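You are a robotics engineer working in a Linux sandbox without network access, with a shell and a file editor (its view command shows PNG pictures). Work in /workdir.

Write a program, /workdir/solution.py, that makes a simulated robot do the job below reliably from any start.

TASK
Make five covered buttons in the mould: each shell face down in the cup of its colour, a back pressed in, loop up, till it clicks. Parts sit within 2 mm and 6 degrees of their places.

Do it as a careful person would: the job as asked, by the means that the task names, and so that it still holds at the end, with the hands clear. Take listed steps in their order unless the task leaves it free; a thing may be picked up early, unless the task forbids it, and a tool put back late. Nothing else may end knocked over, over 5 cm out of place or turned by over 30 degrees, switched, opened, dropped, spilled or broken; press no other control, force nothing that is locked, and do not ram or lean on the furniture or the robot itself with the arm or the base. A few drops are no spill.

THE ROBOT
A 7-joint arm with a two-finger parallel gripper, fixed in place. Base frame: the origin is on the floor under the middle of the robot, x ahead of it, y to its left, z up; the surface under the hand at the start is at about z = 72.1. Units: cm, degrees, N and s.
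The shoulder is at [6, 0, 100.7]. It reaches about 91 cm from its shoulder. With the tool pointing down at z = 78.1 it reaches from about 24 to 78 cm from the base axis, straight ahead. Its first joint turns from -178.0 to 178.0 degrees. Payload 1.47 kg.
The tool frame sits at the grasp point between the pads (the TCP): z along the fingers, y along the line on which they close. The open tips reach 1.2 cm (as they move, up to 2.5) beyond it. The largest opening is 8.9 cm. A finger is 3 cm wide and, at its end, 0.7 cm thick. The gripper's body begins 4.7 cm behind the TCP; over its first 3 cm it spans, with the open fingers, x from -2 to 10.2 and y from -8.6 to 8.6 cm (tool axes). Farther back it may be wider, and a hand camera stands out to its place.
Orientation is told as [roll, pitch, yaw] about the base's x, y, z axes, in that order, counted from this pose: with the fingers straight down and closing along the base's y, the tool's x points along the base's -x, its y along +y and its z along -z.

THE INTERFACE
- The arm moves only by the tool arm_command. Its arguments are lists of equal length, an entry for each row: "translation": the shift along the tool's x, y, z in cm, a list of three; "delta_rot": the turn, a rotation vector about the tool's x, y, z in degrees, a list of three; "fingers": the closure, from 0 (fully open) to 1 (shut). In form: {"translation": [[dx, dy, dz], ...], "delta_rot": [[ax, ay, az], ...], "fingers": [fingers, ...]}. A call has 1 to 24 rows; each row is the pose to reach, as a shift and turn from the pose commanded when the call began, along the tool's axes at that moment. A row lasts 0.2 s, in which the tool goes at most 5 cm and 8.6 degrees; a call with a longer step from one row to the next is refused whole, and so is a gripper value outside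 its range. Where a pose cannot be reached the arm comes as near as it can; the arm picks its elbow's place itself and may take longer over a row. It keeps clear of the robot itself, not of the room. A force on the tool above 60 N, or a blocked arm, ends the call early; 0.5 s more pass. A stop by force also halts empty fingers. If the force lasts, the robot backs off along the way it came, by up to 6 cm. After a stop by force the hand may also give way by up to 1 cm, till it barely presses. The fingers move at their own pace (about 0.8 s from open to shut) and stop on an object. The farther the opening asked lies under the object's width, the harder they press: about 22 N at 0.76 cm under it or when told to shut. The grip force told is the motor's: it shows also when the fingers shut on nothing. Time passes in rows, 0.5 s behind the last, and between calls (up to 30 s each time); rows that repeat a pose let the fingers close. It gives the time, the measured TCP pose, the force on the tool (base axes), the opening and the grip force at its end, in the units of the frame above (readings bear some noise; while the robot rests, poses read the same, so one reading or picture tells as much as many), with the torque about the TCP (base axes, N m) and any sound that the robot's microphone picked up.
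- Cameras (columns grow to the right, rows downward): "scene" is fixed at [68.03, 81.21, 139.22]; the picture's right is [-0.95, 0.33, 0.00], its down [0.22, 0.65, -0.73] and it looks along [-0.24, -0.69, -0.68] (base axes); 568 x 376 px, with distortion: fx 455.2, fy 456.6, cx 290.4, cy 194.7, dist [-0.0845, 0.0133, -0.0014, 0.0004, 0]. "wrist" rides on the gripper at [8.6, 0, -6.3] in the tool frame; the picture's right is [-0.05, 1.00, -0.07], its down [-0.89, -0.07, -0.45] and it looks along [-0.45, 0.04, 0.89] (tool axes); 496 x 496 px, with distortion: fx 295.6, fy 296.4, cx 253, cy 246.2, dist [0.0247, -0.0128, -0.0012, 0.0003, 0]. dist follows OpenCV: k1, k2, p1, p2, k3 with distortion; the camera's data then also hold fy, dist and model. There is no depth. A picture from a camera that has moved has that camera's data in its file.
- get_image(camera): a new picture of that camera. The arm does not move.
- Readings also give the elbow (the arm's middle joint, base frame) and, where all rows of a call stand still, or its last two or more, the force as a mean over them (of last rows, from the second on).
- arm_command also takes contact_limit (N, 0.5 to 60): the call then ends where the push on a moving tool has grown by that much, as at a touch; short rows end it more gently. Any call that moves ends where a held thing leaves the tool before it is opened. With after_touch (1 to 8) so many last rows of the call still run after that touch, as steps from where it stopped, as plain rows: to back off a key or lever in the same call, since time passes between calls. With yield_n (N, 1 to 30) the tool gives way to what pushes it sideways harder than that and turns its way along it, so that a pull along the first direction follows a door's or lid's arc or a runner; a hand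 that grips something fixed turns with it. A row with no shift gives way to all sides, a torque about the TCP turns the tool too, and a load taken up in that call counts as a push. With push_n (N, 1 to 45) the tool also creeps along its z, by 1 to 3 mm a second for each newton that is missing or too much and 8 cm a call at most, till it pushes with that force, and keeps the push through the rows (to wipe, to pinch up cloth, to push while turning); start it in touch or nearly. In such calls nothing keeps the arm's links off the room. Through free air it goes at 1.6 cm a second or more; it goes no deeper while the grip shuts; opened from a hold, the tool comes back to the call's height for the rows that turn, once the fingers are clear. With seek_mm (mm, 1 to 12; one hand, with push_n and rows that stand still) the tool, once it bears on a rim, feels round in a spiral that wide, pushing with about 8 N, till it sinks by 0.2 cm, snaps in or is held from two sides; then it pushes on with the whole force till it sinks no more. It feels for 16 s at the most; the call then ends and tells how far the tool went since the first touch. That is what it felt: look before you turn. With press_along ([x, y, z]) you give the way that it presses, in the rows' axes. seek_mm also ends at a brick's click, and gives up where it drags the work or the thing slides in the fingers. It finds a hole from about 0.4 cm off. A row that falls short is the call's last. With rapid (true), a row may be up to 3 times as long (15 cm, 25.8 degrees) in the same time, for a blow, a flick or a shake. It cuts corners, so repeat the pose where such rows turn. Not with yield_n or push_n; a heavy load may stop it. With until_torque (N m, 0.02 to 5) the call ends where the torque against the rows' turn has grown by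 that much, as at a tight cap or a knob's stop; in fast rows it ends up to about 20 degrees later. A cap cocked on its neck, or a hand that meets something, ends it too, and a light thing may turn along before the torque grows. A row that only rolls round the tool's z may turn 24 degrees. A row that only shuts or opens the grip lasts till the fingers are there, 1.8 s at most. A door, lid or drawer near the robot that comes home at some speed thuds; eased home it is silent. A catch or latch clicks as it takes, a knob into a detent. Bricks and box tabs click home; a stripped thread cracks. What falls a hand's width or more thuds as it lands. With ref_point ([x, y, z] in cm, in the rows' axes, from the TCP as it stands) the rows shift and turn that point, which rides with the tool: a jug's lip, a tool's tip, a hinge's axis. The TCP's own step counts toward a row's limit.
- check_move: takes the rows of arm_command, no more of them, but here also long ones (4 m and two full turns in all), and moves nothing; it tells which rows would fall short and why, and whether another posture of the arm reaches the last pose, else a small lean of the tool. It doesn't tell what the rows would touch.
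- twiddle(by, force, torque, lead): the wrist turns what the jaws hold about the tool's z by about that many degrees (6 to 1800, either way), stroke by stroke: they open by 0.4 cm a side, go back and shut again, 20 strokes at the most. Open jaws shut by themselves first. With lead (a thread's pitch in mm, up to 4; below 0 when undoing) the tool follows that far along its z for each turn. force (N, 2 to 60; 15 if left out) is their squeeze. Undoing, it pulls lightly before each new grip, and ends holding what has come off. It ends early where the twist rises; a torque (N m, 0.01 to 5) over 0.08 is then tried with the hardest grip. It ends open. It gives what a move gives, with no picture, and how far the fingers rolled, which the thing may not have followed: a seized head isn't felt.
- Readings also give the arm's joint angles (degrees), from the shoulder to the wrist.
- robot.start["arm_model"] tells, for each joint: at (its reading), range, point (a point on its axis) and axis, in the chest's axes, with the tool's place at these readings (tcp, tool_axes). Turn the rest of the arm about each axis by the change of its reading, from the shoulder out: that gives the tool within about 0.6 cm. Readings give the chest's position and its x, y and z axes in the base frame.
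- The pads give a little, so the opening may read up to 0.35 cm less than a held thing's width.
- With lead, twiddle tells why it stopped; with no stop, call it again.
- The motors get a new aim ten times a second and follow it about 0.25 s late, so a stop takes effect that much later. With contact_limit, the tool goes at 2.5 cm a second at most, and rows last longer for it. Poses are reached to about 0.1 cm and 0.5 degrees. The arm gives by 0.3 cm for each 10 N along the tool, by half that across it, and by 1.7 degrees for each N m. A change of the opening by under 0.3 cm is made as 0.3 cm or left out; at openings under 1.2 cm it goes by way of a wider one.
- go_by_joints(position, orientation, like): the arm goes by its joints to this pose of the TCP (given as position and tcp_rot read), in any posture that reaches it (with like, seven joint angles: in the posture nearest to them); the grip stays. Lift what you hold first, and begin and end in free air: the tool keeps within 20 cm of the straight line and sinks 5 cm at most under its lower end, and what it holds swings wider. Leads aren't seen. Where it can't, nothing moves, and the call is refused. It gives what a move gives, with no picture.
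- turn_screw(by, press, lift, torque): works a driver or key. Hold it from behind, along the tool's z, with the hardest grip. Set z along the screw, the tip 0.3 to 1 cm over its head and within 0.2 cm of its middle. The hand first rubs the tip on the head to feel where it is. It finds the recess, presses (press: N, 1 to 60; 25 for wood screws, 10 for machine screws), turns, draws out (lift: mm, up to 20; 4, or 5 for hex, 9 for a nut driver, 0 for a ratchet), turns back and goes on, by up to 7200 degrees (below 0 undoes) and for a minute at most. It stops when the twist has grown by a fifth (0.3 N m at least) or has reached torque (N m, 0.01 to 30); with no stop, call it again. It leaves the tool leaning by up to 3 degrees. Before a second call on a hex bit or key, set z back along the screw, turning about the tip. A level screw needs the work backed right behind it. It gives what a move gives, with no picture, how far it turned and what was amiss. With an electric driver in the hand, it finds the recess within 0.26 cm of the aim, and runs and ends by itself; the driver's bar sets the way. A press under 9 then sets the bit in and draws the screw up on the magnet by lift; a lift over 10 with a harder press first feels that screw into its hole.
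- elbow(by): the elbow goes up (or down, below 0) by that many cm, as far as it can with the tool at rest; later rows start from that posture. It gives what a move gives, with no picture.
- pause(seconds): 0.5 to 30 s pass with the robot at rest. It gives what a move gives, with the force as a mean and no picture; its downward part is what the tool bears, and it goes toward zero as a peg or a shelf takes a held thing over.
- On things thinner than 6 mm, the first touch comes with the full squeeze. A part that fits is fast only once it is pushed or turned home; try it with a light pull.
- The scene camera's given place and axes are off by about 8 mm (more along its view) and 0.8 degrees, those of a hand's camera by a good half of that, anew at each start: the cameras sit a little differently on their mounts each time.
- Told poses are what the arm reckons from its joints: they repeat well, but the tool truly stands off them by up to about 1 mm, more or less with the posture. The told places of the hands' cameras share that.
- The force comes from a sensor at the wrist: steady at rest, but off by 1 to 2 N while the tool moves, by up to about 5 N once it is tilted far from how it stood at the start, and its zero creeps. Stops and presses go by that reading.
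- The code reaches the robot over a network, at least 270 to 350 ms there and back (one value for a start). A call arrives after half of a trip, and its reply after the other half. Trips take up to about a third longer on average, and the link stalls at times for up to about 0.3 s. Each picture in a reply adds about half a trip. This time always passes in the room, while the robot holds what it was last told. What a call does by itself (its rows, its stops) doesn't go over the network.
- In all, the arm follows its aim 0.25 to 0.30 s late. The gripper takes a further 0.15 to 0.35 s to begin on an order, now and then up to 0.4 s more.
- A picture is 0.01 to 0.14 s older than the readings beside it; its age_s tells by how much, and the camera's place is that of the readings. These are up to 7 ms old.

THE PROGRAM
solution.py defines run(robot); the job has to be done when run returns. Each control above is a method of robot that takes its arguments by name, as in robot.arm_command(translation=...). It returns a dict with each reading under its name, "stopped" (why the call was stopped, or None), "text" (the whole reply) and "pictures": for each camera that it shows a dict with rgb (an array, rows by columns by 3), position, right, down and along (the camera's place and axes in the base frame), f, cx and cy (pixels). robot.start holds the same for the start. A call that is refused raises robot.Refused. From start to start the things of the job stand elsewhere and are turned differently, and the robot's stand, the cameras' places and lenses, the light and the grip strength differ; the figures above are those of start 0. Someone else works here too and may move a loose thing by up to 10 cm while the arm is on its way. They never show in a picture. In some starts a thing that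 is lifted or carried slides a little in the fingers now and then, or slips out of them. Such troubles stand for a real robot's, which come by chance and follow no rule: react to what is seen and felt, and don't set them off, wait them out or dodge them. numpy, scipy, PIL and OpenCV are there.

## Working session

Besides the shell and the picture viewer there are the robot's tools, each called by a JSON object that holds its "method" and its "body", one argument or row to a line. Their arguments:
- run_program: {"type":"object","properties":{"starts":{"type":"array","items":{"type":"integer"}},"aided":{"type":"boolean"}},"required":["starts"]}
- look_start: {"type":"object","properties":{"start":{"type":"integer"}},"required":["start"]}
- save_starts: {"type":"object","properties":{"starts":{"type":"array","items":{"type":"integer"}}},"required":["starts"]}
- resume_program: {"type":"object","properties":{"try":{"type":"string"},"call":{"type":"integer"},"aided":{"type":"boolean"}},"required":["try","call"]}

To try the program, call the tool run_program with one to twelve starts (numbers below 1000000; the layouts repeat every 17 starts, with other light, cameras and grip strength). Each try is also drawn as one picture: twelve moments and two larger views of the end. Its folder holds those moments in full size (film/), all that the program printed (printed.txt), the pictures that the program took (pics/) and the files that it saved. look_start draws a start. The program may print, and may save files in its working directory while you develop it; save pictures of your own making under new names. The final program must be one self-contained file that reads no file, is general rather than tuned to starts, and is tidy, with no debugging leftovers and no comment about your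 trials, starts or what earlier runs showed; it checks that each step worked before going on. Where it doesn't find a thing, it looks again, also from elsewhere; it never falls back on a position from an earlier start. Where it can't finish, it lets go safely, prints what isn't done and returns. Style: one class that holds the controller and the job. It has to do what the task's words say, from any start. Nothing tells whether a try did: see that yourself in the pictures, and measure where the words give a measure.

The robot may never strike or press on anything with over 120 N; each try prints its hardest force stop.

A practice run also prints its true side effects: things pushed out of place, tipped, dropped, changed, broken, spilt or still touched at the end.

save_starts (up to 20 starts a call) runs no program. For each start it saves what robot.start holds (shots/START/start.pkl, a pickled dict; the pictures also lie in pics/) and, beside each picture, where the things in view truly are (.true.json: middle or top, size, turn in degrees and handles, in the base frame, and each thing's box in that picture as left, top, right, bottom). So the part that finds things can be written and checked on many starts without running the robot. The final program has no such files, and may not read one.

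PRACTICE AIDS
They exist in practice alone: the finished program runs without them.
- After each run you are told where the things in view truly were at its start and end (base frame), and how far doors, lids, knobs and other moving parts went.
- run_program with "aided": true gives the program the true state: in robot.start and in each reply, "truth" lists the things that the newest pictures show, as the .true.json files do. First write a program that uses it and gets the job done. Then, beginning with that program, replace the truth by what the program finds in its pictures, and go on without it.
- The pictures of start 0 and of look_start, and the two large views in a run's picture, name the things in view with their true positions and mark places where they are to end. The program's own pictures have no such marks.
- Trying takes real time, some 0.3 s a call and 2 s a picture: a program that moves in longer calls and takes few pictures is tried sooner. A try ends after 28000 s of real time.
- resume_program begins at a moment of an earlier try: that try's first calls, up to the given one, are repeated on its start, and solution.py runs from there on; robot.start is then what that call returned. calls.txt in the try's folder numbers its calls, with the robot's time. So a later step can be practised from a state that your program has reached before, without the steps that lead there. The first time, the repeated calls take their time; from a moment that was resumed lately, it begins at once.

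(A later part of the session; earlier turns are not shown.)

```bash
cd /workdir && sed -n 420,900p solution.py
```

```text
def find_parts(view, centre, half, floor, scale):
    """The shells and backs that lie the right way up on a level surface."""
    parts = [name_part(view, xy, roundness, floor, scale)
             for xy, roundness in spot_discs(view, centre, half, floor + 0.55, scale)]
    return [part for part in parts if part and part.trust > 0.1]


def loop_streaks(view, foot, axis, scale):
    """For each heading in whole degrees, how clearly the bar of a back's loop runs that way."""
    middle = foot + scale * (LOOP_TOP - LOOP_HALF[1]) * axis
    along = heading(np.arange(180.0))[:, None]
    across = unit(np.cross(along, view.place - middle))
    bar = middle + scale * np.linspace(-0.5, 0.5, 11)[:, None] * along
    greys = np.array([colours_at(view, project(view, bar + scale * offset * across)).mean(-1)
                      for offset in np.linspace(-0.25, 0.25, 9)])
    streaks = np.abs(np.diff(greys, axis=0).mean(2)).mean(0) / (np.abs(np.diff(greys, axis=2)).mean((0, 2)) + 0.5)
    return ndimage.gaussian_filter1d(streaks, 3, mode="wrap")


# ---------------------------------------------------------------- a part that lies anyhow

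def body_radius(part):
    return SHELL_RADIUS[part.size] if part.kind == "shell" else METAL["back", part.size][0]


def half_depth(part, slant):
    """Half the depth that a part's outline shows, by the cosine between its axis and the line of sight."""
    return DRUM[part.kind][1] + DRUM[part.kind][2] * np.tan(np.arccos(np.abs(slant).clip(0, 1)) / 2)


def likeness(view, part, wood):
    """Per pixel, the colour's logarithm and how well it would do for the part."""
    rgb = cv2.GaussianBlur(view.rgb, (0, 0), 0.7)
    tints = tint(rgb) - view.cast
    miss = np.linalg.norm(tints, axis=-1)
    if part.kind == "shell":
        rival = np.minimum(miss, tint_misses(tint(rgb), wood[None], 0.6)[..., 0])
        miss = paint_misses(tints, 0.5)[..., list(PAINT).index(part.colour)]
        miss += 2 * (miss - rival).clip(0)
    else:
        miss += (0.4 - rgb.max(-1) / 200).clip(0)
    return np.dstack([np.log(rgb + 10), (1.6 - miss / 0.25).clip(0, 1)]).astype(np.float32)


def likeness_at(view, pixels):
    return cv2.remap(view.likeness, pixels.astype(np.float32), None, cv2.INTER_LINEAR)


def drum_score(views, part, scale, poses, gap):
    """How well the part's outline shows, within a gap, for each row of middle and axis."""
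    radius, middles, axes = scale * body_radius(part), poses[:, None, :3], unit(poses[:, None, 3:])
    cos, sin = heading(np.arange(9.0, 360, 18)).T[:2, :, None]
    total = count = 0.0
    for view in views:
        toward = unit(view.place - middles)
        slant = (axes * toward).sum(-1, keepdims=True)
        facing, half = np.sign(slant) * axes, scale * half_depth(part, slant)
        across = unit(np.cross(facing, toward))
        outward = cos * across + sin * np.cross(facing, across)

        def sample(at, height):
            pixels = project(view, middles + at * outward + height * np.sign(sin) * facing)
            return likeness_at(view, pixels), mask_at(view.open, pixels)

        (inside, _), (outside, seen) = sample(radius - gap, (half - gap).clip(0)), sample(radius + gap, half + gap)
        edge = inside[..., 3] * np.tanh(np.linalg.norm((inside - outside) * [1, 1, 1, 0.4], axis=-1) / 0.35)
        if part.kind == "shell":
            lining, wall = (sample(scale * METAL["shell", part.size][0] + side, 0)[0] for side in (-gap, gap))
            edge += 0.5 * wall[..., 3] * np.tanh((shine(lining[..., :3]) - shine(wall[..., :3])).clip(0) / 0.9)
        total, count = total + (edge * seen).mean(1), count + seen.mean(1)
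    return total / np.maximum(count + 0.3, 2.5)


def spot_drums(views, part, scale, places, chance, random):
    """Poses round these places in which the part fits the pictures, each with its score."""
    def scores(poses, gap):
        rows = np.array_split(poses.reshape(-1, 6), poses.size // 30000 + 1)
        found = [drum_score(views, part, scale, some, gap) * chance(some) for some in rows]
        return np.concatenate(found).reshape(poses.shape[:-1])

    places = places[random.integers(len(places), size=min(40 * len(places), 200000))]
    axes = unit(random.normal(size=places.shape) * [1, 1, 1.5])
    poses = np.hstack([places + random.uniform(-0.25, 0.25, places.shape), axes])
    score = scores(poses, 0.25)
    for gap, most in ((0.25, 500), (0.2, 200), (0.15, 80), (0.12, 30), (0.1, 15)):
        poses = poses[np.argsort(-score)]
        poses = poses[np.sort(np.unique(np.rint(poses[:, :3] * 8 * gap), axis=0, return_index=True)[1])[:most]]
        for spread in (0.7 * gap, 0.35 * gap):
            tries = poses + random.normal(size=(10000 // most, *poses.shape)) * spread * [1, 1, 1, 0.8, 0.8, 0.8]
            tries[0] = poses
            tries[..., 3:] = unit(tries[..., 3:])
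            found = scores(tries, gap)
            poses, score = tries[found.argmax(0), np.arange(len(poses))], found.max(0)
    return zip(poses, score)


def face_pattern(views, part, scale, middle, axis):
    """Above 1 if this face of a part shows its lining or loop, below 1 if it is plain, 1 if it is out of sight."""
    radius, plain = (0.9, 0.68) if part.kind == "shell" else (0.6, 0.34)
    points = middle + np.linspace(0.05, radius, 9)[:, None, None] * scale * body_radius(part) * spokes(24) @ frame(axis).T
    found = []
    for view in views:
        pixels = project(view, points)
        if unit(view.place - middle) @ axis > 0.35 and mask_at(view.open, pixels).all():
            levels = likeness_at(view, pixels).reshape(-1, 4)[:, :3]
            found.append(np.percentile(np.linalg.norm(levels - np.median(levels, axis=0), axis=1), 95) / plain)
    return np.mean(found or [1.0])


def outline_drum(views, part, scale, pose):
    """Refine a rough pose: gives the middle, the axis from the foot up and which share of the outline fits."""
    def rings_at(x):
        found = []
        for view, slant in zip(views, slants):
            facing = axes @ turn_matrix([*x[3:], 0]) * ([1, 1, 1] if slant > 0 else [1, -1, -1])
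            found += [ring(view, x[:3] - side * scale * half_depth(part, slant) * facing[:, 2], scale * body_radius(part),
                           side, axes=facing) for side in (-1, 1)]
            if part.kind == "shell" and slant > 0.5:
                lining = scale * (METAL["shell", part.size][0] + 0.03)
                found += 2 * [ring(view, x[:3], lining, -int(slant < 0.85), metal=True, axes=facing)]
        return found

    axes = frame(max(pose[3:], -pose[3:], key=lambda axis: face_pattern(views, part, scale, pose[:3], axis)))
    slants = [unit(view.place - pose[:3]) @ axes[:, 2] for view in views]
    x, share = fit_rings(rings_at, [*pose[:3], 0.0, 0.0], [0.3, 0.3, 0.3, 17.0, 17.0], (0.2, 0.12, 0.18))
    return x[:3], axes @ turn_matrix([*x[3:], 0])[:, 2], share


# ---------------------------------------------------------------- the room

def wood_tint(views, middle):
    """The table's tint round a point on it."""
    around = middle + np.array([12.0, 14.0])[:, None, None] * spokes(40)
    samples = [tint(colours_at(view, project(view, around)))[mask_at(view.open, project(view, around))]
               for view in views]
    return np.median(np.concatenate(samples), axis=0)


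def bare_table(view, wood):
    """Which pixels show wood of this tint, be it in shade or in sheen."""
    tints = tint(cv2.GaussianBlur(view.rgb, (0, 0), 1.5))
    depth = tints @ wood / (wood @ wood)
    miss = np.linalg.norm(tints - depth.clip(0.6, 1.5)[..., None] * wood, axis=-1)
    pink = paint_misses(tints, 0.5)[..., list(PAINT).index("pink")]
    bare = (miss < np.minimum(0.05 + 0.07 * np.linalg.norm(wood), pink)) & (view.rgb.max(-1) > 45) & (view.open > 0)
    nearby = cv2.blur(depth * bare, (101, 101)) / np.maximum(cv2.blur(1.0 * bare, (101, 101)), 1e-3)
    bare &= cv2.blur(depth, (5, 5)) > 0.8 * nearby
    return cv2.dilate(cv2.erode(bare.astype(np.uint8), np.ones((7, 7), np.uint8)), np.ones((5, 5), np.uint8))


def off_the_wood(views, wood, points):
    """Those of these points that most pictures show against something other than the table."""
    seen = sum(mask_at(view.open, project(view, points)).astype(int) for view in views)
    bare = sum(mask_at(bare_table(view, wood), project(view, points)).astype(int) for view in views)
    return points[(seen > 1) & (bare < seen / 2)]


def plate_distance(xy, layout):
    """How far points lie beside the mould's plate."""
    return np.linalg.norm((np.abs(turned(xy - layout[:2], -layout[2])) - PLATE_HALF * layout[3]).clip(0), axis=-1)


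def table_edge(views, middle, away, things):
    """The table's edge on the robot's side, as an inward normal and an offset: all views agree on it."""
    normals = heading(away + np.arange(-60.0, 61))
    offsets = (things @ normals.T).min(0)[:, None] - np.arange(1.0, 30.0, 0.5)
    along = np.cross(normals, UP)[:, None, None] * np.arange(-30.0, 31, 2)[:, None]
    lines = middle + (offsets - (normals @ middle)[:, None])[..., None, None] * normals[:, None, None] + along
    least = np.full(lines.shape[:-1], np.inf)
    for view in views:
        sides = [project(view, lines + step * normals[:, None, None]).reshape(offsets.size, -1, 2) for step in (-0.5, 0.5)]
        change = np.linalg.norm(colours_at(view, sides[0]) - colours_at(view, sides[1]), axis=-1)
        seen = mask_at(view.open, sides[0]) & mask_at(view.open, sides[1])
        least = np.minimum(least, np.where(seen, change, np.inf).reshape(least.shape))
    best = np.unravel_index(np.where(np.isinf(least), 0, least.clip(0, 30)).sum(-1).argmax(), offsets.shape)
    return normals[best[0]], offsets[best]


def map_room(views, table, layout, parts, edge, wood):
    """Distances to the other things on the table, in cells of 1 cm: these fill what hides the wood."""
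    middle = at_height(layout[:2], table)
    cells = middle + grid(np.arange(-50.0, 51), np.arange(-50.0, 51), np.arange(0.5, 40))
    hidden = (cells[..., 2] < table + TALLEST) & (cells @ edge[0] > edge[1] + 2)
    hidden[plate_distance(cells[:, :, 0, :2], layout) < 1.5] = False
    for part in parts:
        hidden[np.linalg.norm(cells[:, :, 0] - part.foot, axis=-1) < 2.6, :4] = False
    votes = np.zeros(hidden.shape, int)
    for view in views:
        points = cells[hidden]
        pixels = project(view, points)
        behind = view.place + (points - view.place) * (view.place[2] - table) / (view.place[2] - points[:, 2:])
        votes[hidden] += (mask_at(view.open, pixels) & (behind @ edge[0] > edge[1] + 2)
                          & (np.linalg.norm(behind - middle, axis=1) < 50) & (plate_distance(behind[:, :2], layout) > 2))
        hidden[hidden] = ~mask_at(bare_table(view, wood), pixels)
    lumps = ndimage.label(hidden & (votes > 1), np.ones((3, 3, 3)))[0]
    solid = (lumps > 0) & (np.bincount(lumps[:, :, :10].ravel(), minlength=lumps.max() + 1) > 25)[lumps]
    for level in range(1, solid.shape[2]):
        solid[:, :, level] |= solid[:, :, level - 1] & hidden[:, :, level]
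    solid[:, :, :-3] |= solid[:, :, 3:]
    return SimpleNamespace(corner=cells[0, 0, 0], distances=ndimage.distance_transform_edt(~solid) - 0.5)


# ---------------------------------------------------------------- the robot

class ButtonMaker:
    """Holds the robot's controls and does the job.  A step that goes wrong raises RuntimeError."""

    def __init__(self, robot):
        self.robot = robot
        self.reading = robot.start
        model = robot.start["arm_model"]
        joints = np.array(model["point"], float)
        behind = joints[5] - np.array(model["tcp"], float)
        self.shoulder = np.array(robot.start["chest position"], float) + joints[0]
        self.upper_arm = np.linalg.norm(joints[3] - joints[0])
        self.forearm = np.linalg.norm(joints[5] - joints[3])
        self.forearm_crank = np.linalg.norm(np.cross(joints[5] - joints[3], model["axis"][4])) / self.forearm
        self.wrist_back = TIP_REACH - behind @ np.array(model["axis"][6], float)
        self.wrist_aside = np.linalg.norm(np.cross(behind, model["axis"][6]))
        self.read_pose()
        self.camera = (robot.start["pictures"]["wrist"]["position"] - self.pose[:3]) @ self.aim_axes
        self.opening = FULL_OPENING
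        self.mount, self.cast = np.zeros(6), np.zeros(3)
        self.table = TABLE_ABOUT
        self.layout = self.colours = self.edge = self.wood = self.room = self.held = self.lost = None
        self.parts = []
        self.seated, self.clicked = set(), set()
        self.random = np.random.default_rng(0)

    # ---- the arm's shape

    def bearing(self, place):
        return np.degrees(np.arctan2(place[..., 1] - self.shoulder[1], place[..., 0] - self.shoulder[0]))

    def polar(self, poses):
        """Poses with x and y exchanged for distance and bearing from the shoulder."""
        distance = np.linalg.norm(poses[..., :2] - self.shoulder[:2], axis=-1)
        return np.concatenate([np.stack([distance, self.bearing(poses)], -1), poses[..., 2:]], -1)

    def cartesian(self, polar):
        xy = self.shoulder[:2] + polar[..., :1] * heading(polar[..., 1])[..., :2]
        return np.concatenate([xy, polar[..., 2:]], -1)

    def axes(self, poses):
        """The tool's axes, as columns."""
        level = heading(self.bearing(poses) + poses[..., 3])
        cos, sin = np.cos(np.radians(poses[..., 4:])), np.sin(np.radians(poses[..., 4:]))
        return np.stack([cos * level + sin * UP, np.cross(level, UP), sin * level - cos * UP], -1)

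    def wrist_and_elbow(self, poses):
        """Where they are with the elbow up."""
        along = self.axes(poses)[..., 2]
        reach = poses[..., :3] - self.wrist_back * along - self.shoulder
        reach -= self.wrist_aside * unit(reach - (reach * along).sum(-1, keepdims=True) * along)
        span = np.linalg.norm(reach, axis=-1, keepdims=True)
        way = reach / span
        ahead = (span ** 2 + self.upper_arm ** 2 - self.forearm ** 2) / (2 * span)
        rise = np.sqrt(np.maximum(self.upper_arm ** 2 - ahead ** 2, 0)) * unit(UP - way * way[..., 2:])
        return self.shoulder + reach, self.shoulder + ahead * way + rise

    def wrist_bend(self, poses, wrist, elbow):
        """About the sine of the wrist's bend; near and below 0 its joints would flip over."""
        hinge = heading(self.bearing(wrist) + 90)
        forearm = unit(wrist - elbow)
        under = unit(np.cross(hinge, forearm) - self.forearm_crank * forearm)
        down, aside = ((self.axes(poses)[..., 2] * way).sum(-1) for way in (under, hinge))
        return np.hypot(aside, down.clip(0)) + 0.6 * down.clip(None, 0)

    def hand_balls(self):
        """Balls that enclose the hand: x, y, z from the fingertips in the tool's axes, and radius."""
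        gap = self.opening / 2 + (0.6 if self.held else 0.0)
        half = [[x, gap + 0.35, z, 0.65] for x in (-0.8, 0.0, 0.8) for z in (-0.65, -2.0)]
        half += [[0, gap + 0.8, -4.5, 1.8], [0, gap + 2.2, -7.5, 2.0], [0, gap + 2.5, -10.5, 2.0],
                 [0, 1.8, -11, 4.0], [0, 1.8, -15, 4.0]]
        middle = [[*self.camera - [0, 0, 0.7], 2.5], [-4.5, 0, -13, 2.6], [0, 0, -20, 5.0], [0, 0, -self.wrist_back, 6.0]]
        return np.concatenate([half, np.multiply(half, [1, -1, 1, 1]), middle])

    def room_distance(self, points):
        cells = np.moveaxis(points - self.room.corner, -1, 0)
        return ndimage.map_coordinates(self.room.distances, cells, order=1, mode="nearest")

    def open_ground(self, xy):
        """How far points on the table lie from its edge and from everything on it."""
        spots = at_height(xy, self.table)
        gaps = [plate_distance(xy, self.layout), spots @ self.edge[0] - self.edge[1], self.room_distance(spots + 2 * UP)]
        gaps += [np.linalg.norm(spots - part.foot, axis=-1) - 2 for part in self.parts if part.trust > 0.4]
        return np.min(gaps, 0)

    def low_things(self, xy, parts):
        """How far points lie beside the plate, the cups, what is in them and these parts; and the tops of them all."""
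        scale, cups = self.layout[3], cup_places(self.layout)
        posts = [(cups[cup], CUP_RADIUS[size], CUP_TOP) for cup, size in enumerate(CUP_SIZES)]
        posts += [(cups[cup], SHELL_RADIUS[CUP_SIZES[cup]], CUP_FLOOR + SHELL_TOP) for cup in self.seated]
        posts += [(cups[cup], LOOP_HALF[0], SEAT["back"] + LOOP_TOP) for cup in self.clicked]
        posts += [(part.foot[:2], body_radius(part), BODY_TOP[part.kind]) for part in parts]
        posts += [(part.foot[:2], LOOP_HALF[0], LOOP_TOP) for part in parts if part.kind == "back"]
        sides = [(np.linalg.norm(xy - place, axis=-1) - scale * radius).clip(0) for place, radius, _ in posts]
        tops = [top for _, _, top in posts]
        return np.stack([plate_distance(xy, self.layout), *sides], -1), self.table + scale * np.array([PLATE_TOP, *tops])

    def crowding(self, poses, neighbours=None):
        """0 for poses within reach and well clear of everything, about 1 where something touches.

        The low things on the table, mould and parts, count only if these parts are given."""
        balls = self.hand_balls()
        hand = poses[..., None, :3] + balls[:, :3] @ np.swapaxes(self.axes(poses), -1, -2)
        wrist, elbow = self.wrist_and_elbow(poses)
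        arm = wrist[..., None, :] + (elbow - wrist)[..., None, :] * np.linspace(0, 0.6, 4)[:, None]
        centres, radii = np.concatenate([hand, arm], -2), np.concatenate([balls[:, 3], [7.5, 6.5, 6.0, 6.0]])
        clearance = (self.room_distance(centres) - radii).min(-1)
        span, bend = np.linalg.norm(wrist - self.shoulder, axis=-1), self.wrist_bend(poses, wrist, elbow)
        cost = (1 - clearance / 3).clip(0) ** 2 - clearance.clip(None, 0)
        cost += 3 * (span - (self.upper_arm + self.forearm - 1.6)).clip(0)
        cost += (21 - span).clip(0) + 0.002 * (34 - span).clip(0) ** 2
        cost += 4 * (1 - bend / 0.3).clip(0) ** 2 + 0.15 * (1 - bend / 0.5).clip(0) ** 2
        if neighbours is not None:
            sides, tops = self.low_things(hand[..., :2], neighbours)
            gaps = np.hypot(sides, (hand[..., 2:] - tops).clip(0)).min(-1) - balls[:, 3]
            cost += 0.5 * (1 - gaps.min(-1) / 0.6).clip(0) ** 2
        return cost

    # ---- moving

    def read_pose(self):
        """Take the pose from the last reading."""
        self.aim_axes = axes = tool_axes(self.reading["tcp_rot"])
        tip = np.array(self.reading["position"], float) + TIP_REACH * axes[:, 2]
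        spin = wrap(np.degrees(np.arctan2(axes[0, 1], -axes[1, 1])) - self.bearing(tip))
        self.pose = np.array([*tip, spin, np.degrees(np.arctan2(axes[2, 0], -axes[2, 2]))])

    def force(self):
        return np.array(self.reading.get("mean force", self.reading["wrist_force"]), float)

    def send(self, rows, **options):
        """Run poses as one call, and see that a held part is still there; true if nothing stopped it."""
        rows = np.array(rows, float)
        axes = self.axes(rows)
        shifts = rows[:, :3] - self.pose[:3] - TIP_REACH * (axes[:, :, 2] - self.aim_axes[:, 2])
        self.reading = self.robot.arm_command(
            translation=(shifts @ self.aim_axes).tolist(),
            delta_rot=Rotation.from_matrix(self.aim_axes.T @ axes).as_rotvec(degrees=True).tolist(),
            fingers=[float(np.clip(1 - self.opening / FULL_OPENING, 0, 1))] * len(rows), **options)
        self.pose, self.aim_axes = rows[-1], axes[-1]
        if self.reading["stopped"]:
            self.read_pose()
        if self.held and self.reading["gripper_width"] < self.opening + 0.2:
            self.lost, self.held, self.opening = self.held, None, self.opening + 1.5
            self.lost.foot = at_height(self.pose[:2] + (rows[0] - self.pose)[:2].clip(-3, 3), self.table)
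            raise RuntimeError("the part slipped out of the fingers")
        return not self.reading["stopped"]

    def sweep(self, start, end, stride):
        """Poses on an arc round the shoulder, no more than a stride and a row's turn apart."""
        a, b = self.polar(start), self.polar(end)
        change = b - a
        length = np.linalg.norm([change[0], np.radians(change[1]) * max(a[0], b[0]), change[2]])
        turn = np.hypot(max(abs(change[1] + change[3]), abs(change[3])), change[4])
        count = max(1, int(np.ceil(max(length / stride, turn / 8.0))))
        return self.cartesian(a + change * np.linspace(0, 1, count + 1)[1:, None])

    def move(self, *poses, stride=4.2, **options):
        """Go through poses in free air."""
        stops = [self.pose, *np.array(poses, float)]
        for rows in batches(np.concatenate([self.sweep(a, b, stride) for a, b in zip(stops, stops[1:])])):
            done = self.send(rows, **options)
            self.read_pose()
            if not done or np.any(np.abs(self.pose - rows[-1]) > [0.6, 0.6, 0.6, 4.0, 4.0]):
                raise RuntimeError(self.reading["stopped"] or "the arm fell short of a pose")

    def route(self, goal):
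        """Stops on a short way to a pose, clear of the room; a held part goes round the mould, not across it."""
        ends = self.polar(np.array([self.pose, goal]))
        lowest = [30, -120, min(self.table + HOVER, *ends[:, 2]), -155, LEANS[0]]
        highest = [90, 150, self.table + 35, 155, LEANS[-1]]

        def costs(vias):
            stops = np.insert(vias, [0, vias.shape[1]], ends, axis=1)
            legs = np.diff(stops, axis=1)
            lengths = np.linalg.norm(legs * [1, 1, 2 if self.held else 1, 0.2, 0.4], axis=-1)
            path = self.cartesian(stops[:, :-1, None] + legs[:, :, None] * np.linspace(0, 1, 14)[:, None])
            crowding = self.crowding(path)
            rough = (1 - self.open_ground(path[..., :2]) / 3).clip(0) if self.held else 0.0
            return (lengths * (1 + 30 * crowding + 8 * rough).mean(-1)).sum(1) + 100 * crowding.max((1, 2))

        direct = self.crowding(np.array([self.pose, *self.sweep(self.pose, goal, 2.0)]))
        if direct.max() <= max(direct[0], direct[-1]) + 0.01 and (not self.held or len(direct) < 4):
            return [goal]
        vias = np.array([ends + [[-inward, 0, up, 0, 0], [-later, 0, up, 0, 0]]
                         for inward in (0, 8, 16, 28) for later in (0, 8, 16, 28) for up in (0, 4, 10, 22)])
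        vias = np.concatenate([vias[:, :1], vias.mean(1, keepdims=True), vias[:, 1:]], 1).clip(lowest, highest)
        for spread in np.geomspace(12, 1.5, 20):
            best = vias[np.argsort(costs(vias))[:8]]
            noise = self.random.normal(size=(18, *best.shape)) * (self.random.random((18, *best.shape)) < 0.3)
            tries = (best + noise * spread * [1, 1, 0.7, 5, 1.5]).reshape(-1, *best.shape[1:])
            vias = np.concatenate([best, tries.clip(lowest, highest)])
        return [*self.cartesian(vias[0]), goal]

    def travel(self, goal):
        """Go to a pose round whatever is in the way, after mending a twisted arm or a sagging elbow."""
        joints = self.reading["joint angles"]
        sag = self.wrist_and_elbow(self.pose)[1][2] - self.reading["elbow"][2]
        if not self.held and (joints[5] < -15 or abs(joints[4]) > 130 or abs(joints[2]) > 75):
            self.take_posture(self.bearing(self.pose))
        elif joints[5] > 10 and sag > 1.0:
            self.reading = self.robot.elbow(by=float(min(sag, 5) + 1))
            self.read_pose()
        self.move(*self.route(goal), stride=3.0 if self.held else 4.2)

    def take_posture(self, bearing):
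        """Rise above everything by a way that the arm can go, and go by the joints into the working posture."""
        distance, here, _, spin, lean = self.polar(self.pose)
        top = self.table + SURVEY_HEIGHT + 7
        for goal in self.cartesian(np.array([[min(distance, 64), here, top, spin, lean], [62, here, top, spin, 0],
                                             [56, here - 20, top, 0, 0], [56, here + 20, top, 0, 0]])):
            with contextlib.suppress(RuntimeError):
                self.move(*self.route(goal) if self.room else [goal])
            if self.pose[2] > self.table + SURVEY_HEIGHT:
                break
        else:
            raise RuntimeError("the arm could not rise")
        pose = self.cartesian(np.array([48.0, bearing, top, 0.0, 0.0]))
        turn = Rotation.from_matrix(self.axes(pose) @ POINTING_DOWN).as_euler("xyz", degrees=True)
        self.reading = self.robot.go_by_joints(position=(pose[:3] + TIP_REACH * UP).tolist(), orientation=turn.tolist(),
                                               like=[float(bearing), 0, 0, 100, 0, 80, 0])
        self.read_pose()

    def drawn_back(self, poses, height=HOVER):
        """Poses drawn back along the fingers, or more steeply, till the tips are this high over the table."""
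        along = self.axes(poses)[..., 2]
        slant = along[..., :2] / np.maximum(-along[..., 2:], np.linalg.norm(along[..., :2], axis=-1, keepdims=True))
        shift = at_height(-slant, 1.0) * (self.table + height - poses[..., 2:3])
        return np.concatenate([poses[..., :3] + shift, poses[..., 3:]], -1)

    def set_fingers(self, opening):
        self.opening = opening
        self.send([self.pose] * 2)

    def touch_down(self, pose, above, below):
        """Sink onto a pose till something bears the hand; tells how far above the pose it ends."""
        self.move(raised(pose, above), stride=0.5, contact_limit=6.0)
        for rows in batches(self.sweep(raised(pose, above), raised(pose, -below), 0.08)):
            if not self.send(rows, contact_limit=3.0):
                break
        return self.pose[2] - pose[2]

    # ---- looking

    def look(self):
        view = make_view(self.robot.get_image(camera="wrist")["pictures"]["wrist"], self.reading)
        remount(view, self.mount)
        mask_hand(view, 0.3 if self.mount.any() else 0.6)
        view.cast = self.cast
        return view

    def find_mould(self):
        """Bring the arm into its working posture, high up, and find the mould roughly."""
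        mould = spot_mould(make_view(self.robot.start["pictures"]["scene"]), self.shoulder, 90, self.table)
        first = self.bearing(mould.layout) if mould else 0.0
        self.take_posture(first)
        for bearing in (first, 0, 25, 50, 75, 100, -25, -50, -75):
            self.move(self.cartesian(np.array([52.0, bearing, self.table + SURVEY_HEIGHT, 0.0, 22.0])))
            view = self.look()
            mould = spot_mould(view, self.pose, 35, self.table)
            if mould:
                self.layout, share = outline_mould(view, self.table, mould.layout)
                if share > 0.4 and mould.cost < 0.3:
                    self.colours = mould.colours
                    return view
        raise RuntimeError("the mould was not found")

    def survey(self, shift=0.0):
        """Pictures of the table round the mould, from above everything that stands on it."""
        middle, views = self.bearing(self.layout) + shift, []
        if self.room:
            self.take_posture(middle)
        for distance, aside, lean in ((42, -18, 25), (52, -42, 25), (74, -40, 30), (62, -22, 28), (77, -18, 36), (74, 0, 30),
                                      (77, 18, 36), (62, 22, 28), (74, 40, 30), (52, 42, 25), (42, 18, 25)):
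            self.move(self.cartesian(np.array([distance, middle + aside, self.table + SURVEY_HEIGHT, 0.0, lean])))
            views.append(self.look())
```

```bash
cd /workdir && sed -n 900,1430p solution.py
```

```text
            views.append(self.look())
        return views

    def calibrate(self, views, table_spread):
        """Fit the camera's mount, the table's height and the mould to the pictures that show it."""
        used = []
        for view in views:
            mould = spot_mould(view, self.layout, 22, self.table)
            layout, share = outline_mould(view, self.table, mould.layout if mould and mould.cost < 0.3 else self.layout)
            if share > 0.5:
                used.append((view, layout))
        if not used:
            raise RuntimeError("the mould went out of sight")
        latest = used[-1][1]
        used = [(view, layout) for view, layout in used if np.abs(cup_places(layout) - cup_places(latest)).max() < 3.0]
        first = [circle for view, layout in used for circle in mould_rings(view, self.table, layout)]

        def rings_at(x):
            for view in views:
                remount(view, x[:6])
            return [circle for view, _ in used for circle in mould_rings(view, x[6], x[7:])]

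        values, _ = fit_rings(rings_at, [*np.zeros(6), self.table, *latest],
                              [0.4, 0.4, 0.7, 0.5, 0.5, 0.5, table_spread, 3, 3, 20, 0.3], (0.1, 0.1, 0.05), first)
        self.mount, self.table, self.layout = values[:6], values[6], values[7:]
        self.cast = colour_cast([view for view, _ in used], self.table, self.layout)
        for view in views:
            remount(view, self.mount)
            mask_hand(view, 0.4)
            view.cast = self.cast

    def take_stock(self, views):
        """List the parts in survey pictures."""
        self.parts = []
        for view in views:
            self.note_parts(view, self.layout, 42)
        self.parts = [part for part in self.parts if part.foot @ self.edge[0] > self.edge[1]]

    def map_table(self, views):
        """Find the table's edge, the parts and what else stands on it."""
        middle = at_height(self.layout[:2], self.table)
        self.edge = table_edge(views, middle, self.bearing(middle), at_height(cup_places(self.layout), self.table))
        self.wood = wood_tint(views, middle)
        self.take_stock(views)
        sure = [part for part in self.parts if part.trust > 0.6]
        self.room = map_room(views, self.table, self.layout, sure, self.edge, self.wood)

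    def note_parts(self, view, centre, half):
        """Bring the list of loose parts up to date round a place; gives those seen there."""
        def worth(part):
            return part.trust ** 2 / part.grain

        seen = [part for part in find_parts(view, centre, half, self.table, self.layout[3])
                if plate_distance(part.foot[:2], self.layout) > 0.5 and self.polar(part.foot)[0] < 92]
        for old in self.parts:
            if (np.abs(old.foot[:2] - centre[:2]).max() < half - 2 and grain(view, old.foot) < 0.1
                    and mask_at(view.open, project(view, old.foot + 1.5 * spokes(6))).all()):
                old.trust *= 0.55
        for part in seen:
            twins = [old for old in self.parts if np.linalg.norm(old.foot - part.foot) < 2.0]
            if all(worth(part) > worth(old) for old in twins):
                self.forget(part.foot)
                self.parts.append(part)
        return seen

    def forget(self, place):
        self.parts = [part for part in self.parts if np.linalg.norm(part.foot[:2] - place[:2]) > 2.0]

    def sure_parts(self):
        return [part for part in self.parts if part.trust > 0.5]

    def look_at_mould(self, spin, height):
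        """A picture of the whole mould from about this spin and height."""
        shifts = grid([-5, 0, 5], [-5, 0, 5], [0, 3, 8, 22], [-50, -25, 0, 25, 50], [0, 12, 25]).reshape(-1, 5)
        poses = [*self.layout[:2], self.table + height, spin, 0] + shifts
        poses[:, 3] = poses[:, 3].clip(SPINS[0], SPINS[-1])
        costs = 20 * self.crowding(poses) + np.abs(shifts) @ [0.03, 0.03, 0.03, 0.005, 0.01]
        self.travel(poses[costs.argmin()])
        return self.look()

    def prepare(self):
        """Find everything, and measure the camera's mount and the table's height."""
        overview = [self.find_mould(), *self.survey()]
        self.calibrate(overview, 0.3)
        self.map_table(overview)
        close = [self.look_at_mould(spin, height) for spin, height in ((-140, 12), (-70, HOVER), (10, 10), (130, HOVER))]
        self.calibrate(overview + close, 0.7)
        self.opening = 1.5
        spot = self.free_spot(0.0)
        self.travel(self.drawn_back(spot))
        self.table += self.touch_down(spot, 1.2, 1.5)
        touched = self.reading["stopped"]
        self.move(self.drawn_back(spot))
        if not touched:
            raise RuntimeError("the table was not felt")
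        self.calibrate(overview + close, 0.001)
        self.map_table(overview)

    def track_mould(self, view):
        """Measure the mould anew, also if it was moved; false if the picture doesn't show it well."""
        def settle(layout):
            values, share = fit_rings(lambda x: mould_rings(view, self.table, np.append(x, self.layout[3])),
                                      layout[:3], [1.0, 1.0, 10.0], (0.2, 0.1, 0.08))
            if share > 0.6:
                self.layout[:3] = values
            return share > 0.6

        if settle(self.layout):
            return True
        mould = spot_mould(view, self.layout, 24, self.table)
        return settle(outline_mould(view, self.table, mould.layout if mould else self.layout)[0])

    def regain_mould(self):
        for spin, height in ((self.pose[3], 16), (0, 26), (90, 26), (-90, 26)):
            view = self.look_at_mould(spin, height)
            if self.track_mould(view):
                return view
        raise RuntimeError("the mould went out of sight")

    # ---- taking a part

    def best_pose(self, poses, costs, neighbours=None):
        """The one of these low poses that is best to come down to."""
        costs = costs + self.crowding(poses, neighbours) + self.crowding(self.drawn_back(poses))
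        return (costs + 1e-4 * (np.abs(poses[:, 3] - self.pose[3]) + 0.5 * np.abs(poses[:, 3]))).argmin()

    def screening(self, poses, place):
        """How much of the camera's line of sight to a place runs through other things."""
        camera = poses[:, :3] + self.axes(poses) @ self.camera
        line = place + (camera - place)[:, None] * np.linspace(0.1, 0.9, 12)[:, None]
        return (1 - self.room_distance(line) / 1.5).clip(0, 1.5).mean(1)

    def plan_grasp(self, part):
        """A pose to grip a part at, by its loop or across its rim, and whether it then sits square in the hand."""
        scale = self.layout[3]
        neighbours = [other for other in self.sure_parts() if np.linalg.norm((other.foot - part.foot)[:2]) > 2.0]
        by_loop = part.kind == "back" and tilt(part.axis) < (32 if part.foot[2] > self.table + CUP_FLOOR else 18)
        if by_loop:
            part.width, self.opening = 2 * scale * LOOP_HALF[1], 2.2
            handle, depth, aligned = part.foot + scale * LOOP_TOP * part.axis, scale * LOOP_GRIP, part.loop
            floor = part.foot[2] + scale * (DISC_TOP + body_radius(part) * np.hypot(*part.axis[:2]))
        else:
            part.width = 2 * scale * body_radius(part)
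            self.opening = part.width + 1.2
            handle = part.foot + scale * BODY_TOP[part.kind] * (1 + part.axis[2]) / 2 * part.axis
            depth, aligned = scale * RIM_GRIP + 0.3 * part.astray, np.degrees(np.arctan2(part.axis[1], part.axis[0]))
            floor = self.table + 0.12
        aligned -= self.bearing(handle)
        choices = grid(*handle[:, None], SPINS + wrap(aligned, 5), LEANS, [0.0, -0.4, 0.4, -0.8, 0.8]).reshape(-1, 6)
        poses, (spins, leans, shifts) = choices[:, :5], choices[:, 3:].T
        axes = self.axes(poses)
        poses[:, :3] += shifts[:, None] * axes[..., 0] + depth * axes[..., 2]

        across = np.outer([-1, 1], [part.width / 2 + 0.1, self.opening / 2, self.opening / 2 + 0.65]).ravel()
        corners = grid(np.linspace(-FINGER_HALF, FINGER_HALF, 5), across, [0.0, -1.5]).reshape(-1, 3)
        corners = poses[:, None, :3] + corners @ np.swapaxes(axes, 1, 2)
        sides, tops = self.low_things(corners[..., :2], neighbours)
        lifts = (np.where(sides < 0.1, tops, 0).max(-1).clip(floor) + 0.12 - corners[..., 2]).max(1).clip(0)
        holds = np.minimum(depth + lifts * axes[:, 2, 2], FINGER_HALF - np.abs(shifts + lifts * axes[:, 2, 0]))
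        poses[:, :3] += lifts[:, None] * UP + (TIP_REACH - tip_reach(part.width)) * axes[..., 2]

        upward = part.axis @ axes
        askew = np.abs(wrap(spins - aligned, 180)) * by_loop
        square = (leans == 0) & (shifts == 0) & (lifts == 0) & (askew < 1)
        costs = 0.3 * ~square + 0.004 * askew + 0.05 * np.abs(shifts) + 5 * (0.55 - holds).clip(0) ** 2
        costs += (1 if by_loop else 10) * upward[:, 1] ** 2 + self.screening(self.drawn_back(poses), part.foot)
        costs += lean_cost(leans) + righting_costs(np.degrees(np.arctan2(upward[:, 0], -upward[:, 2]))).min(1)
        best = self.best_pose(poses, costs, neighbours)
        if not by_loop and not part.astray and self.crowding(poses[best]) > 1:
            self.opening = part.width + 0.55
        return poses[best], square[best]

    def look_from_elsewhere(self, place, tried):
        """A picture of a place with the camera well away from where it was tried."""
        poses = grid([place[0]], [place[1]], [self.table], SPINS[::4], np.arange(-15.0, 46, 10)).reshape(-1, 5)
        poses = np.concatenate([self.drawn_back(poses, height) for height in (9, 14)])
        cameras = poses[:, :3] + self.axes(poses) @ self.camera
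        costs = 10 * self.crowding(poses) + 2 * self.screening(poses, place) - 2 * unit(cameras - place)[:, 2]
        costs += sum(np.exp(-np.linalg.norm(cameras - view.place, axis=1) / 5) for view in tried)
        self.travel(poses[(costs + 1e-3 * np.abs(poses[:, 3] - self.pose[3])).argmin()])
        return self.look()

    def part_for(self, kind, cup):
        """The shell or a back that a cup needs, as if it lay there."""
        return SimpleNamespace(kind=kind, size=CUP_SIZES[cup], colour=self.colours[cup] if kind == "shell" else None,
                               foot=at_height(cup_places(self.layout)[cup], self.table), grain=0.1)

    def locate(self, need):
        """Look at the likeliest places from close by till such a part shows clearly."""
        def wanted(part):
            return (part.kind, part.size, part.colour) == (need.kind, need.size, need.colour)

        def promise(part):
            doubt = 0.35 if part.grain > 0.1 and (part.kind == need.kind or part.size == need.size) else 0.0
            return min(part.trust, 0.8) * (1.0 if wanted(part) else doubt) - 0.001 * np.linalg.norm(part.foot - self.pose[:3])

        for shift in (None, 8.0):
            if shift is not None:
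                self.take_stock([self.regain_mould(), *self.survey(shift * self.random.uniform(-1, 1))])
            tried = []
            for _ in range(10):
                guess = max(self.parts, key=promise, default=None)
                if guess is None or promise(guess) < 0.1:
                    break
                self.travel(self.drawn_back(self.plan_grasp(guess)[0]))
                for again, least in enumerate((0.6, 0.45, 0.3)):
                    tried.append(self.look_from_elsewhere(guess.foot, tried) if again else self.look())
                    seen = self.note_parts(tried[-1], guess.foot, 14)
                    here = [part for part in seen if np.linalg.norm(part.foot - guess.foot) < 2.0 and part.trust > least]
                    if here and wanted(here[0]):
                        return here[0]
                    if here or any(wanted(part) and part.trust > 0.7 for part in seen):
                        break
                guess.trust *= 0.5
        self.lost = need
        raise RuntimeError("the part was not found upright on the table")

    def grip(self, part, pose):
        """Come down on a part, grip it and lift it; true if it is as wide as it should be."""
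        hover, opening = self.drawn_back(pose), self.opening
        if np.abs(hover - self.pose).max() > 2:
            self.travel(hover)
        if abs(self.reading["gripper_width"] - opening) > 0.5:
            self.set_fingers(opening)
        self.move(self.drawn_back(pose, pose[2] - self.table + 2.2), stride=2.0)
        if not self.send(self.sweep(self.pose, pose, 0.4), contact_limit=6.0):
            if self.pose[2] > pose[2] + 0.4:
                raise RuntimeError("the fingers met something")
            self.move(raised(self.pose, 0.1))
        self.set_fingers(max(part.width - 0.9, 0.0))
        self.read_pose()
        excess = self.reading["gripper_width"] - part.width
        if not -min(0.4, 0.4 * part.width) < excess < 1.2:
            self.set_fingers(opening)
            raise RuntimeError("the fingers missed the part")
        part.offset, part.upward = (part.foot - self.pose[:3]) @ self.aim_axes, part.axis @ self.aim_axes
        self.held = part
        self.forget(part.foot)
        self.move(self.drawn_back(pose, HOVER + 2 * part.astray), stride=1.5)
        return abs(excess) < 0.25

    def free_spot(self, lean):
        """A pose with the fingertips on a bare part of the table, handy for the hand and the mould."""
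        xy = self.layout[:2] + steps(14, 2) * 2.0
        spots = at_height(xy, self.table)
        reach = self.polar(spots)[:, 0]
        gaps = [self.open_ground(xy), self.room_distance(spots + 2 * UP) - 4, 72 - reach, reach - 34 - 0.25 * abs(lean)]
        costs = (5.5 - np.min(gaps, 0)).clip(0) ** 2 / 4 + 0.004 * np.linalg.norm(xy - self.pose[:2], axis=1)
        costs += 0.003 * np.linalg.norm(xy - self.layout[:2], axis=1)
        order = np.argsort(costs)[:40]
        poses = np.array([[*spots[i], spin, lean] for i in order for spin in SPINS[::2]])
        upright = self.crowding(poses * [1, 1, 1, 1, 0]).reshape(len(order), -1).clip(0, 1).mean(1)
        return poses[self.best_pose(poses, np.repeat(costs[order] + upright, len(SPINS[::2])), self.sure_parts())]

    def set_down(self):
        """Put the held part on a free spot of the table, as nearly upright as the hand can turn it."""
        part = self.held
        spot = self.free_spot(LEANS[righting_costs(np.degrees(np.arctan2(part.upward[0], -part.upward[2]))).argmin()])
        axes = self.axes(spot)
        upward = axes @ part.upward
        pose = np.concatenate([spot[:3] - axes @ part.offset, spot[3:]])
        pose[2] += self.layout[3] * (body_radius(part) * np.hypot(*upward[:2]) - BODY_TOP[part.kind] * min(upward[2], 0))
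        pose[2] = max(pose[2], self.table + FINGER_HALF * abs(axes[2, 0]))
        self.travel(self.drawn_back(pose, HOVER + 2 * part.astray))
        self.move(raised(pose, 2.5), stride=2.0)
        self.touch_down(pose, 0.9, 0.8)
        part.foot, part.loop, part.trust = spot[:3], self.bearing(pose) + pose[3], 1.0
        self.let_go()

    def let_go(self):
        """Open the fingers a little and draw back; the part counts as lost till it is accounted for."""
        self.lost, self.held = self.held, None
        self.set_fingers(max(self.reading["gripper_width"] + 0.9, 1.6))
        self.move(self.drawn_back(self.pose, HOVER + 2), stride=2.0)

    def fetch(self, kind, cup):
        """Take a part for a cup squarely; one that lies awkwardly is first brought to a free spot."""
        for last in (False, False, True):
            part = self.locate(self.part_for(kind, cup))
            pose, square = self.plan_grasp(part)
            if self.grip(part, pose) and square and part.trust > 0.6:
                return
            self.set_down()
            if not last:
                self.parts.append(part)
                self.lost = None
        raise RuntimeError("the part could not be gripped squarely")

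    # ---- a part that went astray

    def sight(self, part, views, place, half):
        """Poses round a place in which the pictures show a lost part, the likeliest first."""
        def chance(poses):
            free = np.linalg.norm(poses[:, None, :2] - taken, axis=-1).min(1) > 2.7
            distance = np.linalg.norm(poses[:, :3] - place, axis=1) / half
            return free * (1 - 0.25 * distance.clip(0, 1)) * (0.85 + 0.15 * np.abs(poses[:, 5]))

        scale, cups = self.layout[3], cup_places(self.layout)
        taken = np.array([self.shoulder[:2], *cups[list(self.seated if part.kind == "shell" else self.clicked)],
                          *(other.foot[:2] for other in self.parts if other.trust > 0.6)])
        line = np.arange(-half, half, 0.5)
        poses = grid(place[0] + line, place[1] + line, self.table + np.arange(0.4, 4, 0.5), [0], [0], [1]).reshape(-1, 6)
        beside, height = plate_distance(poses[:, :2], self.layout), poses[:, 2] - self.table
        poses = poses[((beside < 1) | (height < 2.2)) & ((beside > 0) | (height > PLATE_TOP))
                      & (self.polar(poses)[:, 0] < 88) & (poses[:, :3] @ self.edge[0] > self.edge[1])
                      & (self.room_distance(poses[:, :3]) > 0)]
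        places = off_the_wood(views, self.wood, poses[chance(poses) > 0, :3])
        for view in views:
            view.likeness = likeness(view, part, self.wood)
        found = []
        for pose, score in spot_drums(views, part, scale, places, chance, self.random) if len(places) else ():
            middle, axis, share = outline_drum(views, part, scale, pose)
            trust = share * min(score / 0.85, 1) * (chance(np.append(middle, axis)[None])[0] > 0)
            beside = plate_distance(middle[:2], self.layout)
            if part.kind == "back" and beside > 1.5 and (0.3 < abs(axis[2]) < 0.8 or middle[2] < self.table + 0.6):
                axis = axis * np.sign(axis[2] * (self.table + 0.75 - middle[2]))  # only its loop can prop it up there
            if axis[2] < 0 and beside == 0:
                trust *= 0.5 if np.linalg.norm(cups - middle[:2], axis=1).min() < 0.8 and part.kind == "shell" else 0.85
            found.append(SimpleNamespace(foot=middle - scale * DRUM[part.kind][0] * axis, axis=axis, trust=trust))
        found.sort(key=lambda one: -one.trust)
        return found

    def examine(self, part, place):
        """Look at a place from four sides; gives the likeliest pose of a lost part near it, if any."""
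        views = []
        for _ in range(4):
            views.append(self.look_from_elsewhere(at_height(place[:2], self.table), views))
        for found in self.sight(part, views, place, 20):
            found.loop = sum(loop_streaks(view, found.foot, found.axis, self.layout[3]) for view in views).argmax()
            return found
        return None

    def find_fallen(self, part, place):
        """Tell how a lost part lies near a place; a doubtful sight has to be repeated."""
        first = found = self.examine(part, place)
        if first and first.trust < 0.62:
            found = self.examine(part, first.foot)
        if not found or found.trust < (0.48 if np.linalg.norm(found.foot - first.foot) < 0.6 else 0.62):
            return False
        vars(part).update(vars(found), astray=True)
        return True

    def search_table(self, part):
        """Look for a lost part all over the table, and closely at what might be it."""
        visited = []
        for guess in self.sight(part, self.survey(self.random.uniform(-8, 8)), at_height(self.layout[:2], self.table), 45):
            if len(visited) < 4 and all(np.linalg.norm(guess.foot - place) > 6 for place in visited):
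                visited.append(guess.foot)
                if self.find_fallen(part, guess.foot):
                    return True
        return False

    def retrieve(self):
        """Find the lost part and, unless it fell into its cup, get it to stand upright in the open."""
        part = self.lost
        for _ in range(5):
            if not self.find_fallen(part, part.foot) and not self.search_table(part):
                break
            flat = tilt(part.axis) < 8
            if flat and abs(part.foot[2] - self.table) < 0.4 and self.open_ground(part.foot[None, :2])[0] > 2.5:
                part.foot, part.axis, part.astray = at_height(part.foot[:2], self.table), UP, False
                self.forget(part.foot)
                self.parts.append(part)
                break
            if flat and part.kind == "shell":
                cup = self.colours.index(part.colour)
                if np.linalg.norm(cup_places(self.layout)[cup] - part.foot[:2]) < 0.4 and self.check_cup(cup, "shell"):
                    self.seated.add(cup)
                    break
            self.grip(part, self.plan_grasp(part)[0])
            self.set_down()
        self.lost = None

    # ---- the job

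    def in_cup(self, view, cup, kind):
        """Whether the picture shows this cup's shell, or a back in that, lying flat in its middle."""
        floor = self.table + self.layout[3] * SEAT[kind]
        middle = cup_places(self.layout)[cup]
        parts = find_parts(view, middle, 4, floor, self.layout[3])
        return any((part.kind, part.size) == (kind, CUP_SIZES[cup]) and part.trust > 0.4
                   and np.linalg.norm(part.foot[:2] - middle) < 0.25 for part in parts)

    def check_cup(self, cup, kind):
        """Whether a part of this kind is home in a cup, seen from here or else from other sides."""
        tried = []
        for again in range(3):
            place = at_height(cup_places(self.layout)[cup], self.table + CUP_TOP)
            tried.append(self.look_from_elsewhere(place, tried) if again else self.look())
            if self.in_cup(tried[-1] if self.track_mould(tried[-1]) else self.regain_mould(), cup, kind):
                return True
        return False

    def lower_into(self, cup):
        """Bring the held part over a cup, measure the cup from there and lower the part till it rests."""
        def poses():
            foot = at_height(cup_places(self.layout)[cup], self.table + SEAT[self.held.kind] * self.layout[3])
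            poses = np.array([[*foot, spin, 0.0] for spin in (self.pose[3], *SPINS)])
            poses[:, :3] -= self.axes(poses) @ self.held.offset
            return poses

        for _ in range(4):
            self.travel(self.drawn_back(poses()[self.best_pose(poses(), 0.0)]))
            if not self.track_mould(self.look()):
                self.regain_mould()
            elif np.linalg.norm(poses()[0, :2] - self.pose[:2]) < 1.0:
                rest = self.touch_down(poses()[0], 1.1, 0.6)
                if rest < -0.35:
                    self.seated.discard(cup)
                if not -0.35 <= rest < 0.42:
                    raise RuntimeError("the part did not come to rest on its seat")
                return
        raise RuntimeError("the cup could not be measured")

    def seat_shell(self, cup):
        self.fetch("shell", cup)
        self.lower_into(cup)
        self.held.foot = self.part_for("shell", cup).foot
        self.let_go()
        if not self.check_cup(cup, "shell"):
            raise RuntimeError("the shell is not in its cup")
        self.lost = None
        self.seated.add(cup)

    def press(self):
        """Push ever harder, keeping the push straight, till a click is heard; then ease off."""
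        def clicked():
            return any(sound in str(self.reading.get("heard")) for sound in ("snap", "click"))

        start, idle = self.pose, self.force()
        step = 0.35 * (-0.5 * heading(self.bearing(start)) - UP)  # the arm gives outward as it is pushed up
        push, count = np.zeros(3), 0
        while not clicked() and push[2] < 24 and count < 9:
            self.send([self.pose + [*step + (0.015 * push * [1, 1, 0]).clip(-0.15, 0.15), 0, 0]] * 3)
            push, count = self.force() - idle, count + 1
        for force in (35, 42, 50):  # these ease within the call, or the arm would count as blocked
            if not clicked() and push[2] >= 24 and not (force > 35 and self.reading["stopped"]):
                more = np.append(step, [0, 0]) * (count - 0.3) * (force / push[2] - 1)
                self.send([self.pose + more * share for share in (0.3, 0.6, 0.85, 1, 1, 1, 1, 0.7, 0.35, 0, 0)])
        done = clicked()
        self.send(self.sweep(self.pose, start, 0.5))
        if not done and not clicked():
            raise RuntimeError("the back did not click")

    def fit_back(self, cup):
        self.fetch("back", cup)
        self.lower_into(cup)
        self.press()
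        self.clicked.add(cup)
        self.held = None
        self.let_go()

    def clear_cup(self, cup):
        """See whether a cup holds its shell, and take away a part that lies askew on it."""
        if self.check_cup(cup, "shell"):
            self.seated.add(cup)
            return
        for part in (self.part_for("back", cup), self.part_for("shell", cup)):
            if part.kind == "shell":
                self.seated.discard(cup)
            found = self.examine(part, part.foot)
            if found and found.trust > 0.5 and np.linalg.norm((found.foot - part.foot)[:2]) < 3:
                self.lost = part
                self.retrieve()
                return

    def come_up(self):
        """Rise from wherever the hand is, and put down what it still holds."""
        self.read_pose()
        self.move(self.drawn_back(self.pose, max(HOVER, self.pose[2] - self.table)))
        if self.held:
            self.set_down()

    def attempt(self, *stages):
        """Run stages till one fails; true if none did."""
        try:
            for stage in stages:
                stage()
        except (RuntimeError, ValueError, self.robot.Refused) as trouble:
            print(f"Trouble: {trouble}")
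            return False
        return True

    def advance(self, cup, failures):
        """Do the next step for a cup, after tidying up what earlier ones left."""
        if self.held or self.pose[2] < self.table + HOVER:
            self.come_up()
        if self.lost:
            self.retrieve()
        if failures and failures % 3 == 0:
            self.clear_cup(cup)
        (self.fit_back if cup in self.seated else self.seat_shell)(cup)

    def make_buttons(self):
        """Seat the shells, then fit the backs; a step that fails is tried again."""
        failures = np.zeros(len(CUP_SIZES), int)
        while waiting := [cup for cup in range(len(CUP_SIZES)) if cup not in self.clicked and failures[cup] < 12]:
            cup = min(waiting, key=lambda cup: (failures[cup] // 4, cup in self.seated))
            failures[cup] += not self.attempt(lambda: self.advance(cup, failures[cup]))

    def abandon(self):
        """Lower the held part right where it is, and let it go."""
        self.read_pose()
        self.send(self.sweep(self.pose, self.drawn_back(self.pose, 0.0), 2.5), contact_limit=4.0)
        self.let_go()

    def inspect(self):
        """Look the buttons over, and end with the hand well above the mould."""
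        view = self.regain_mould()
        for cup in sorted(self.clicked):
            if not self.in_cup(view, cup, "back") and not self.check_cup(cup, "back"):
                print(f"The {self.colours[cup]} button clicked, but its back doesn't show in place.")
        self.look_at_mould(self.pose[3], 16)

    def work(self):
        if any(self.attempt(self.prepare) for _ in range(3)):
            self.make_buttons()
            if not self.attempt(self.come_up) and self.held:
                self.attempt(self.abandon)
            self.attempt(self.inspect)
        for colour in PAINT:
            if colour not in [self.colours[cup] for cup in self.clicked]:
                print(f"Not done: the {colour} button.")


def run(robot):
    ButtonMaker(robot).work()
```

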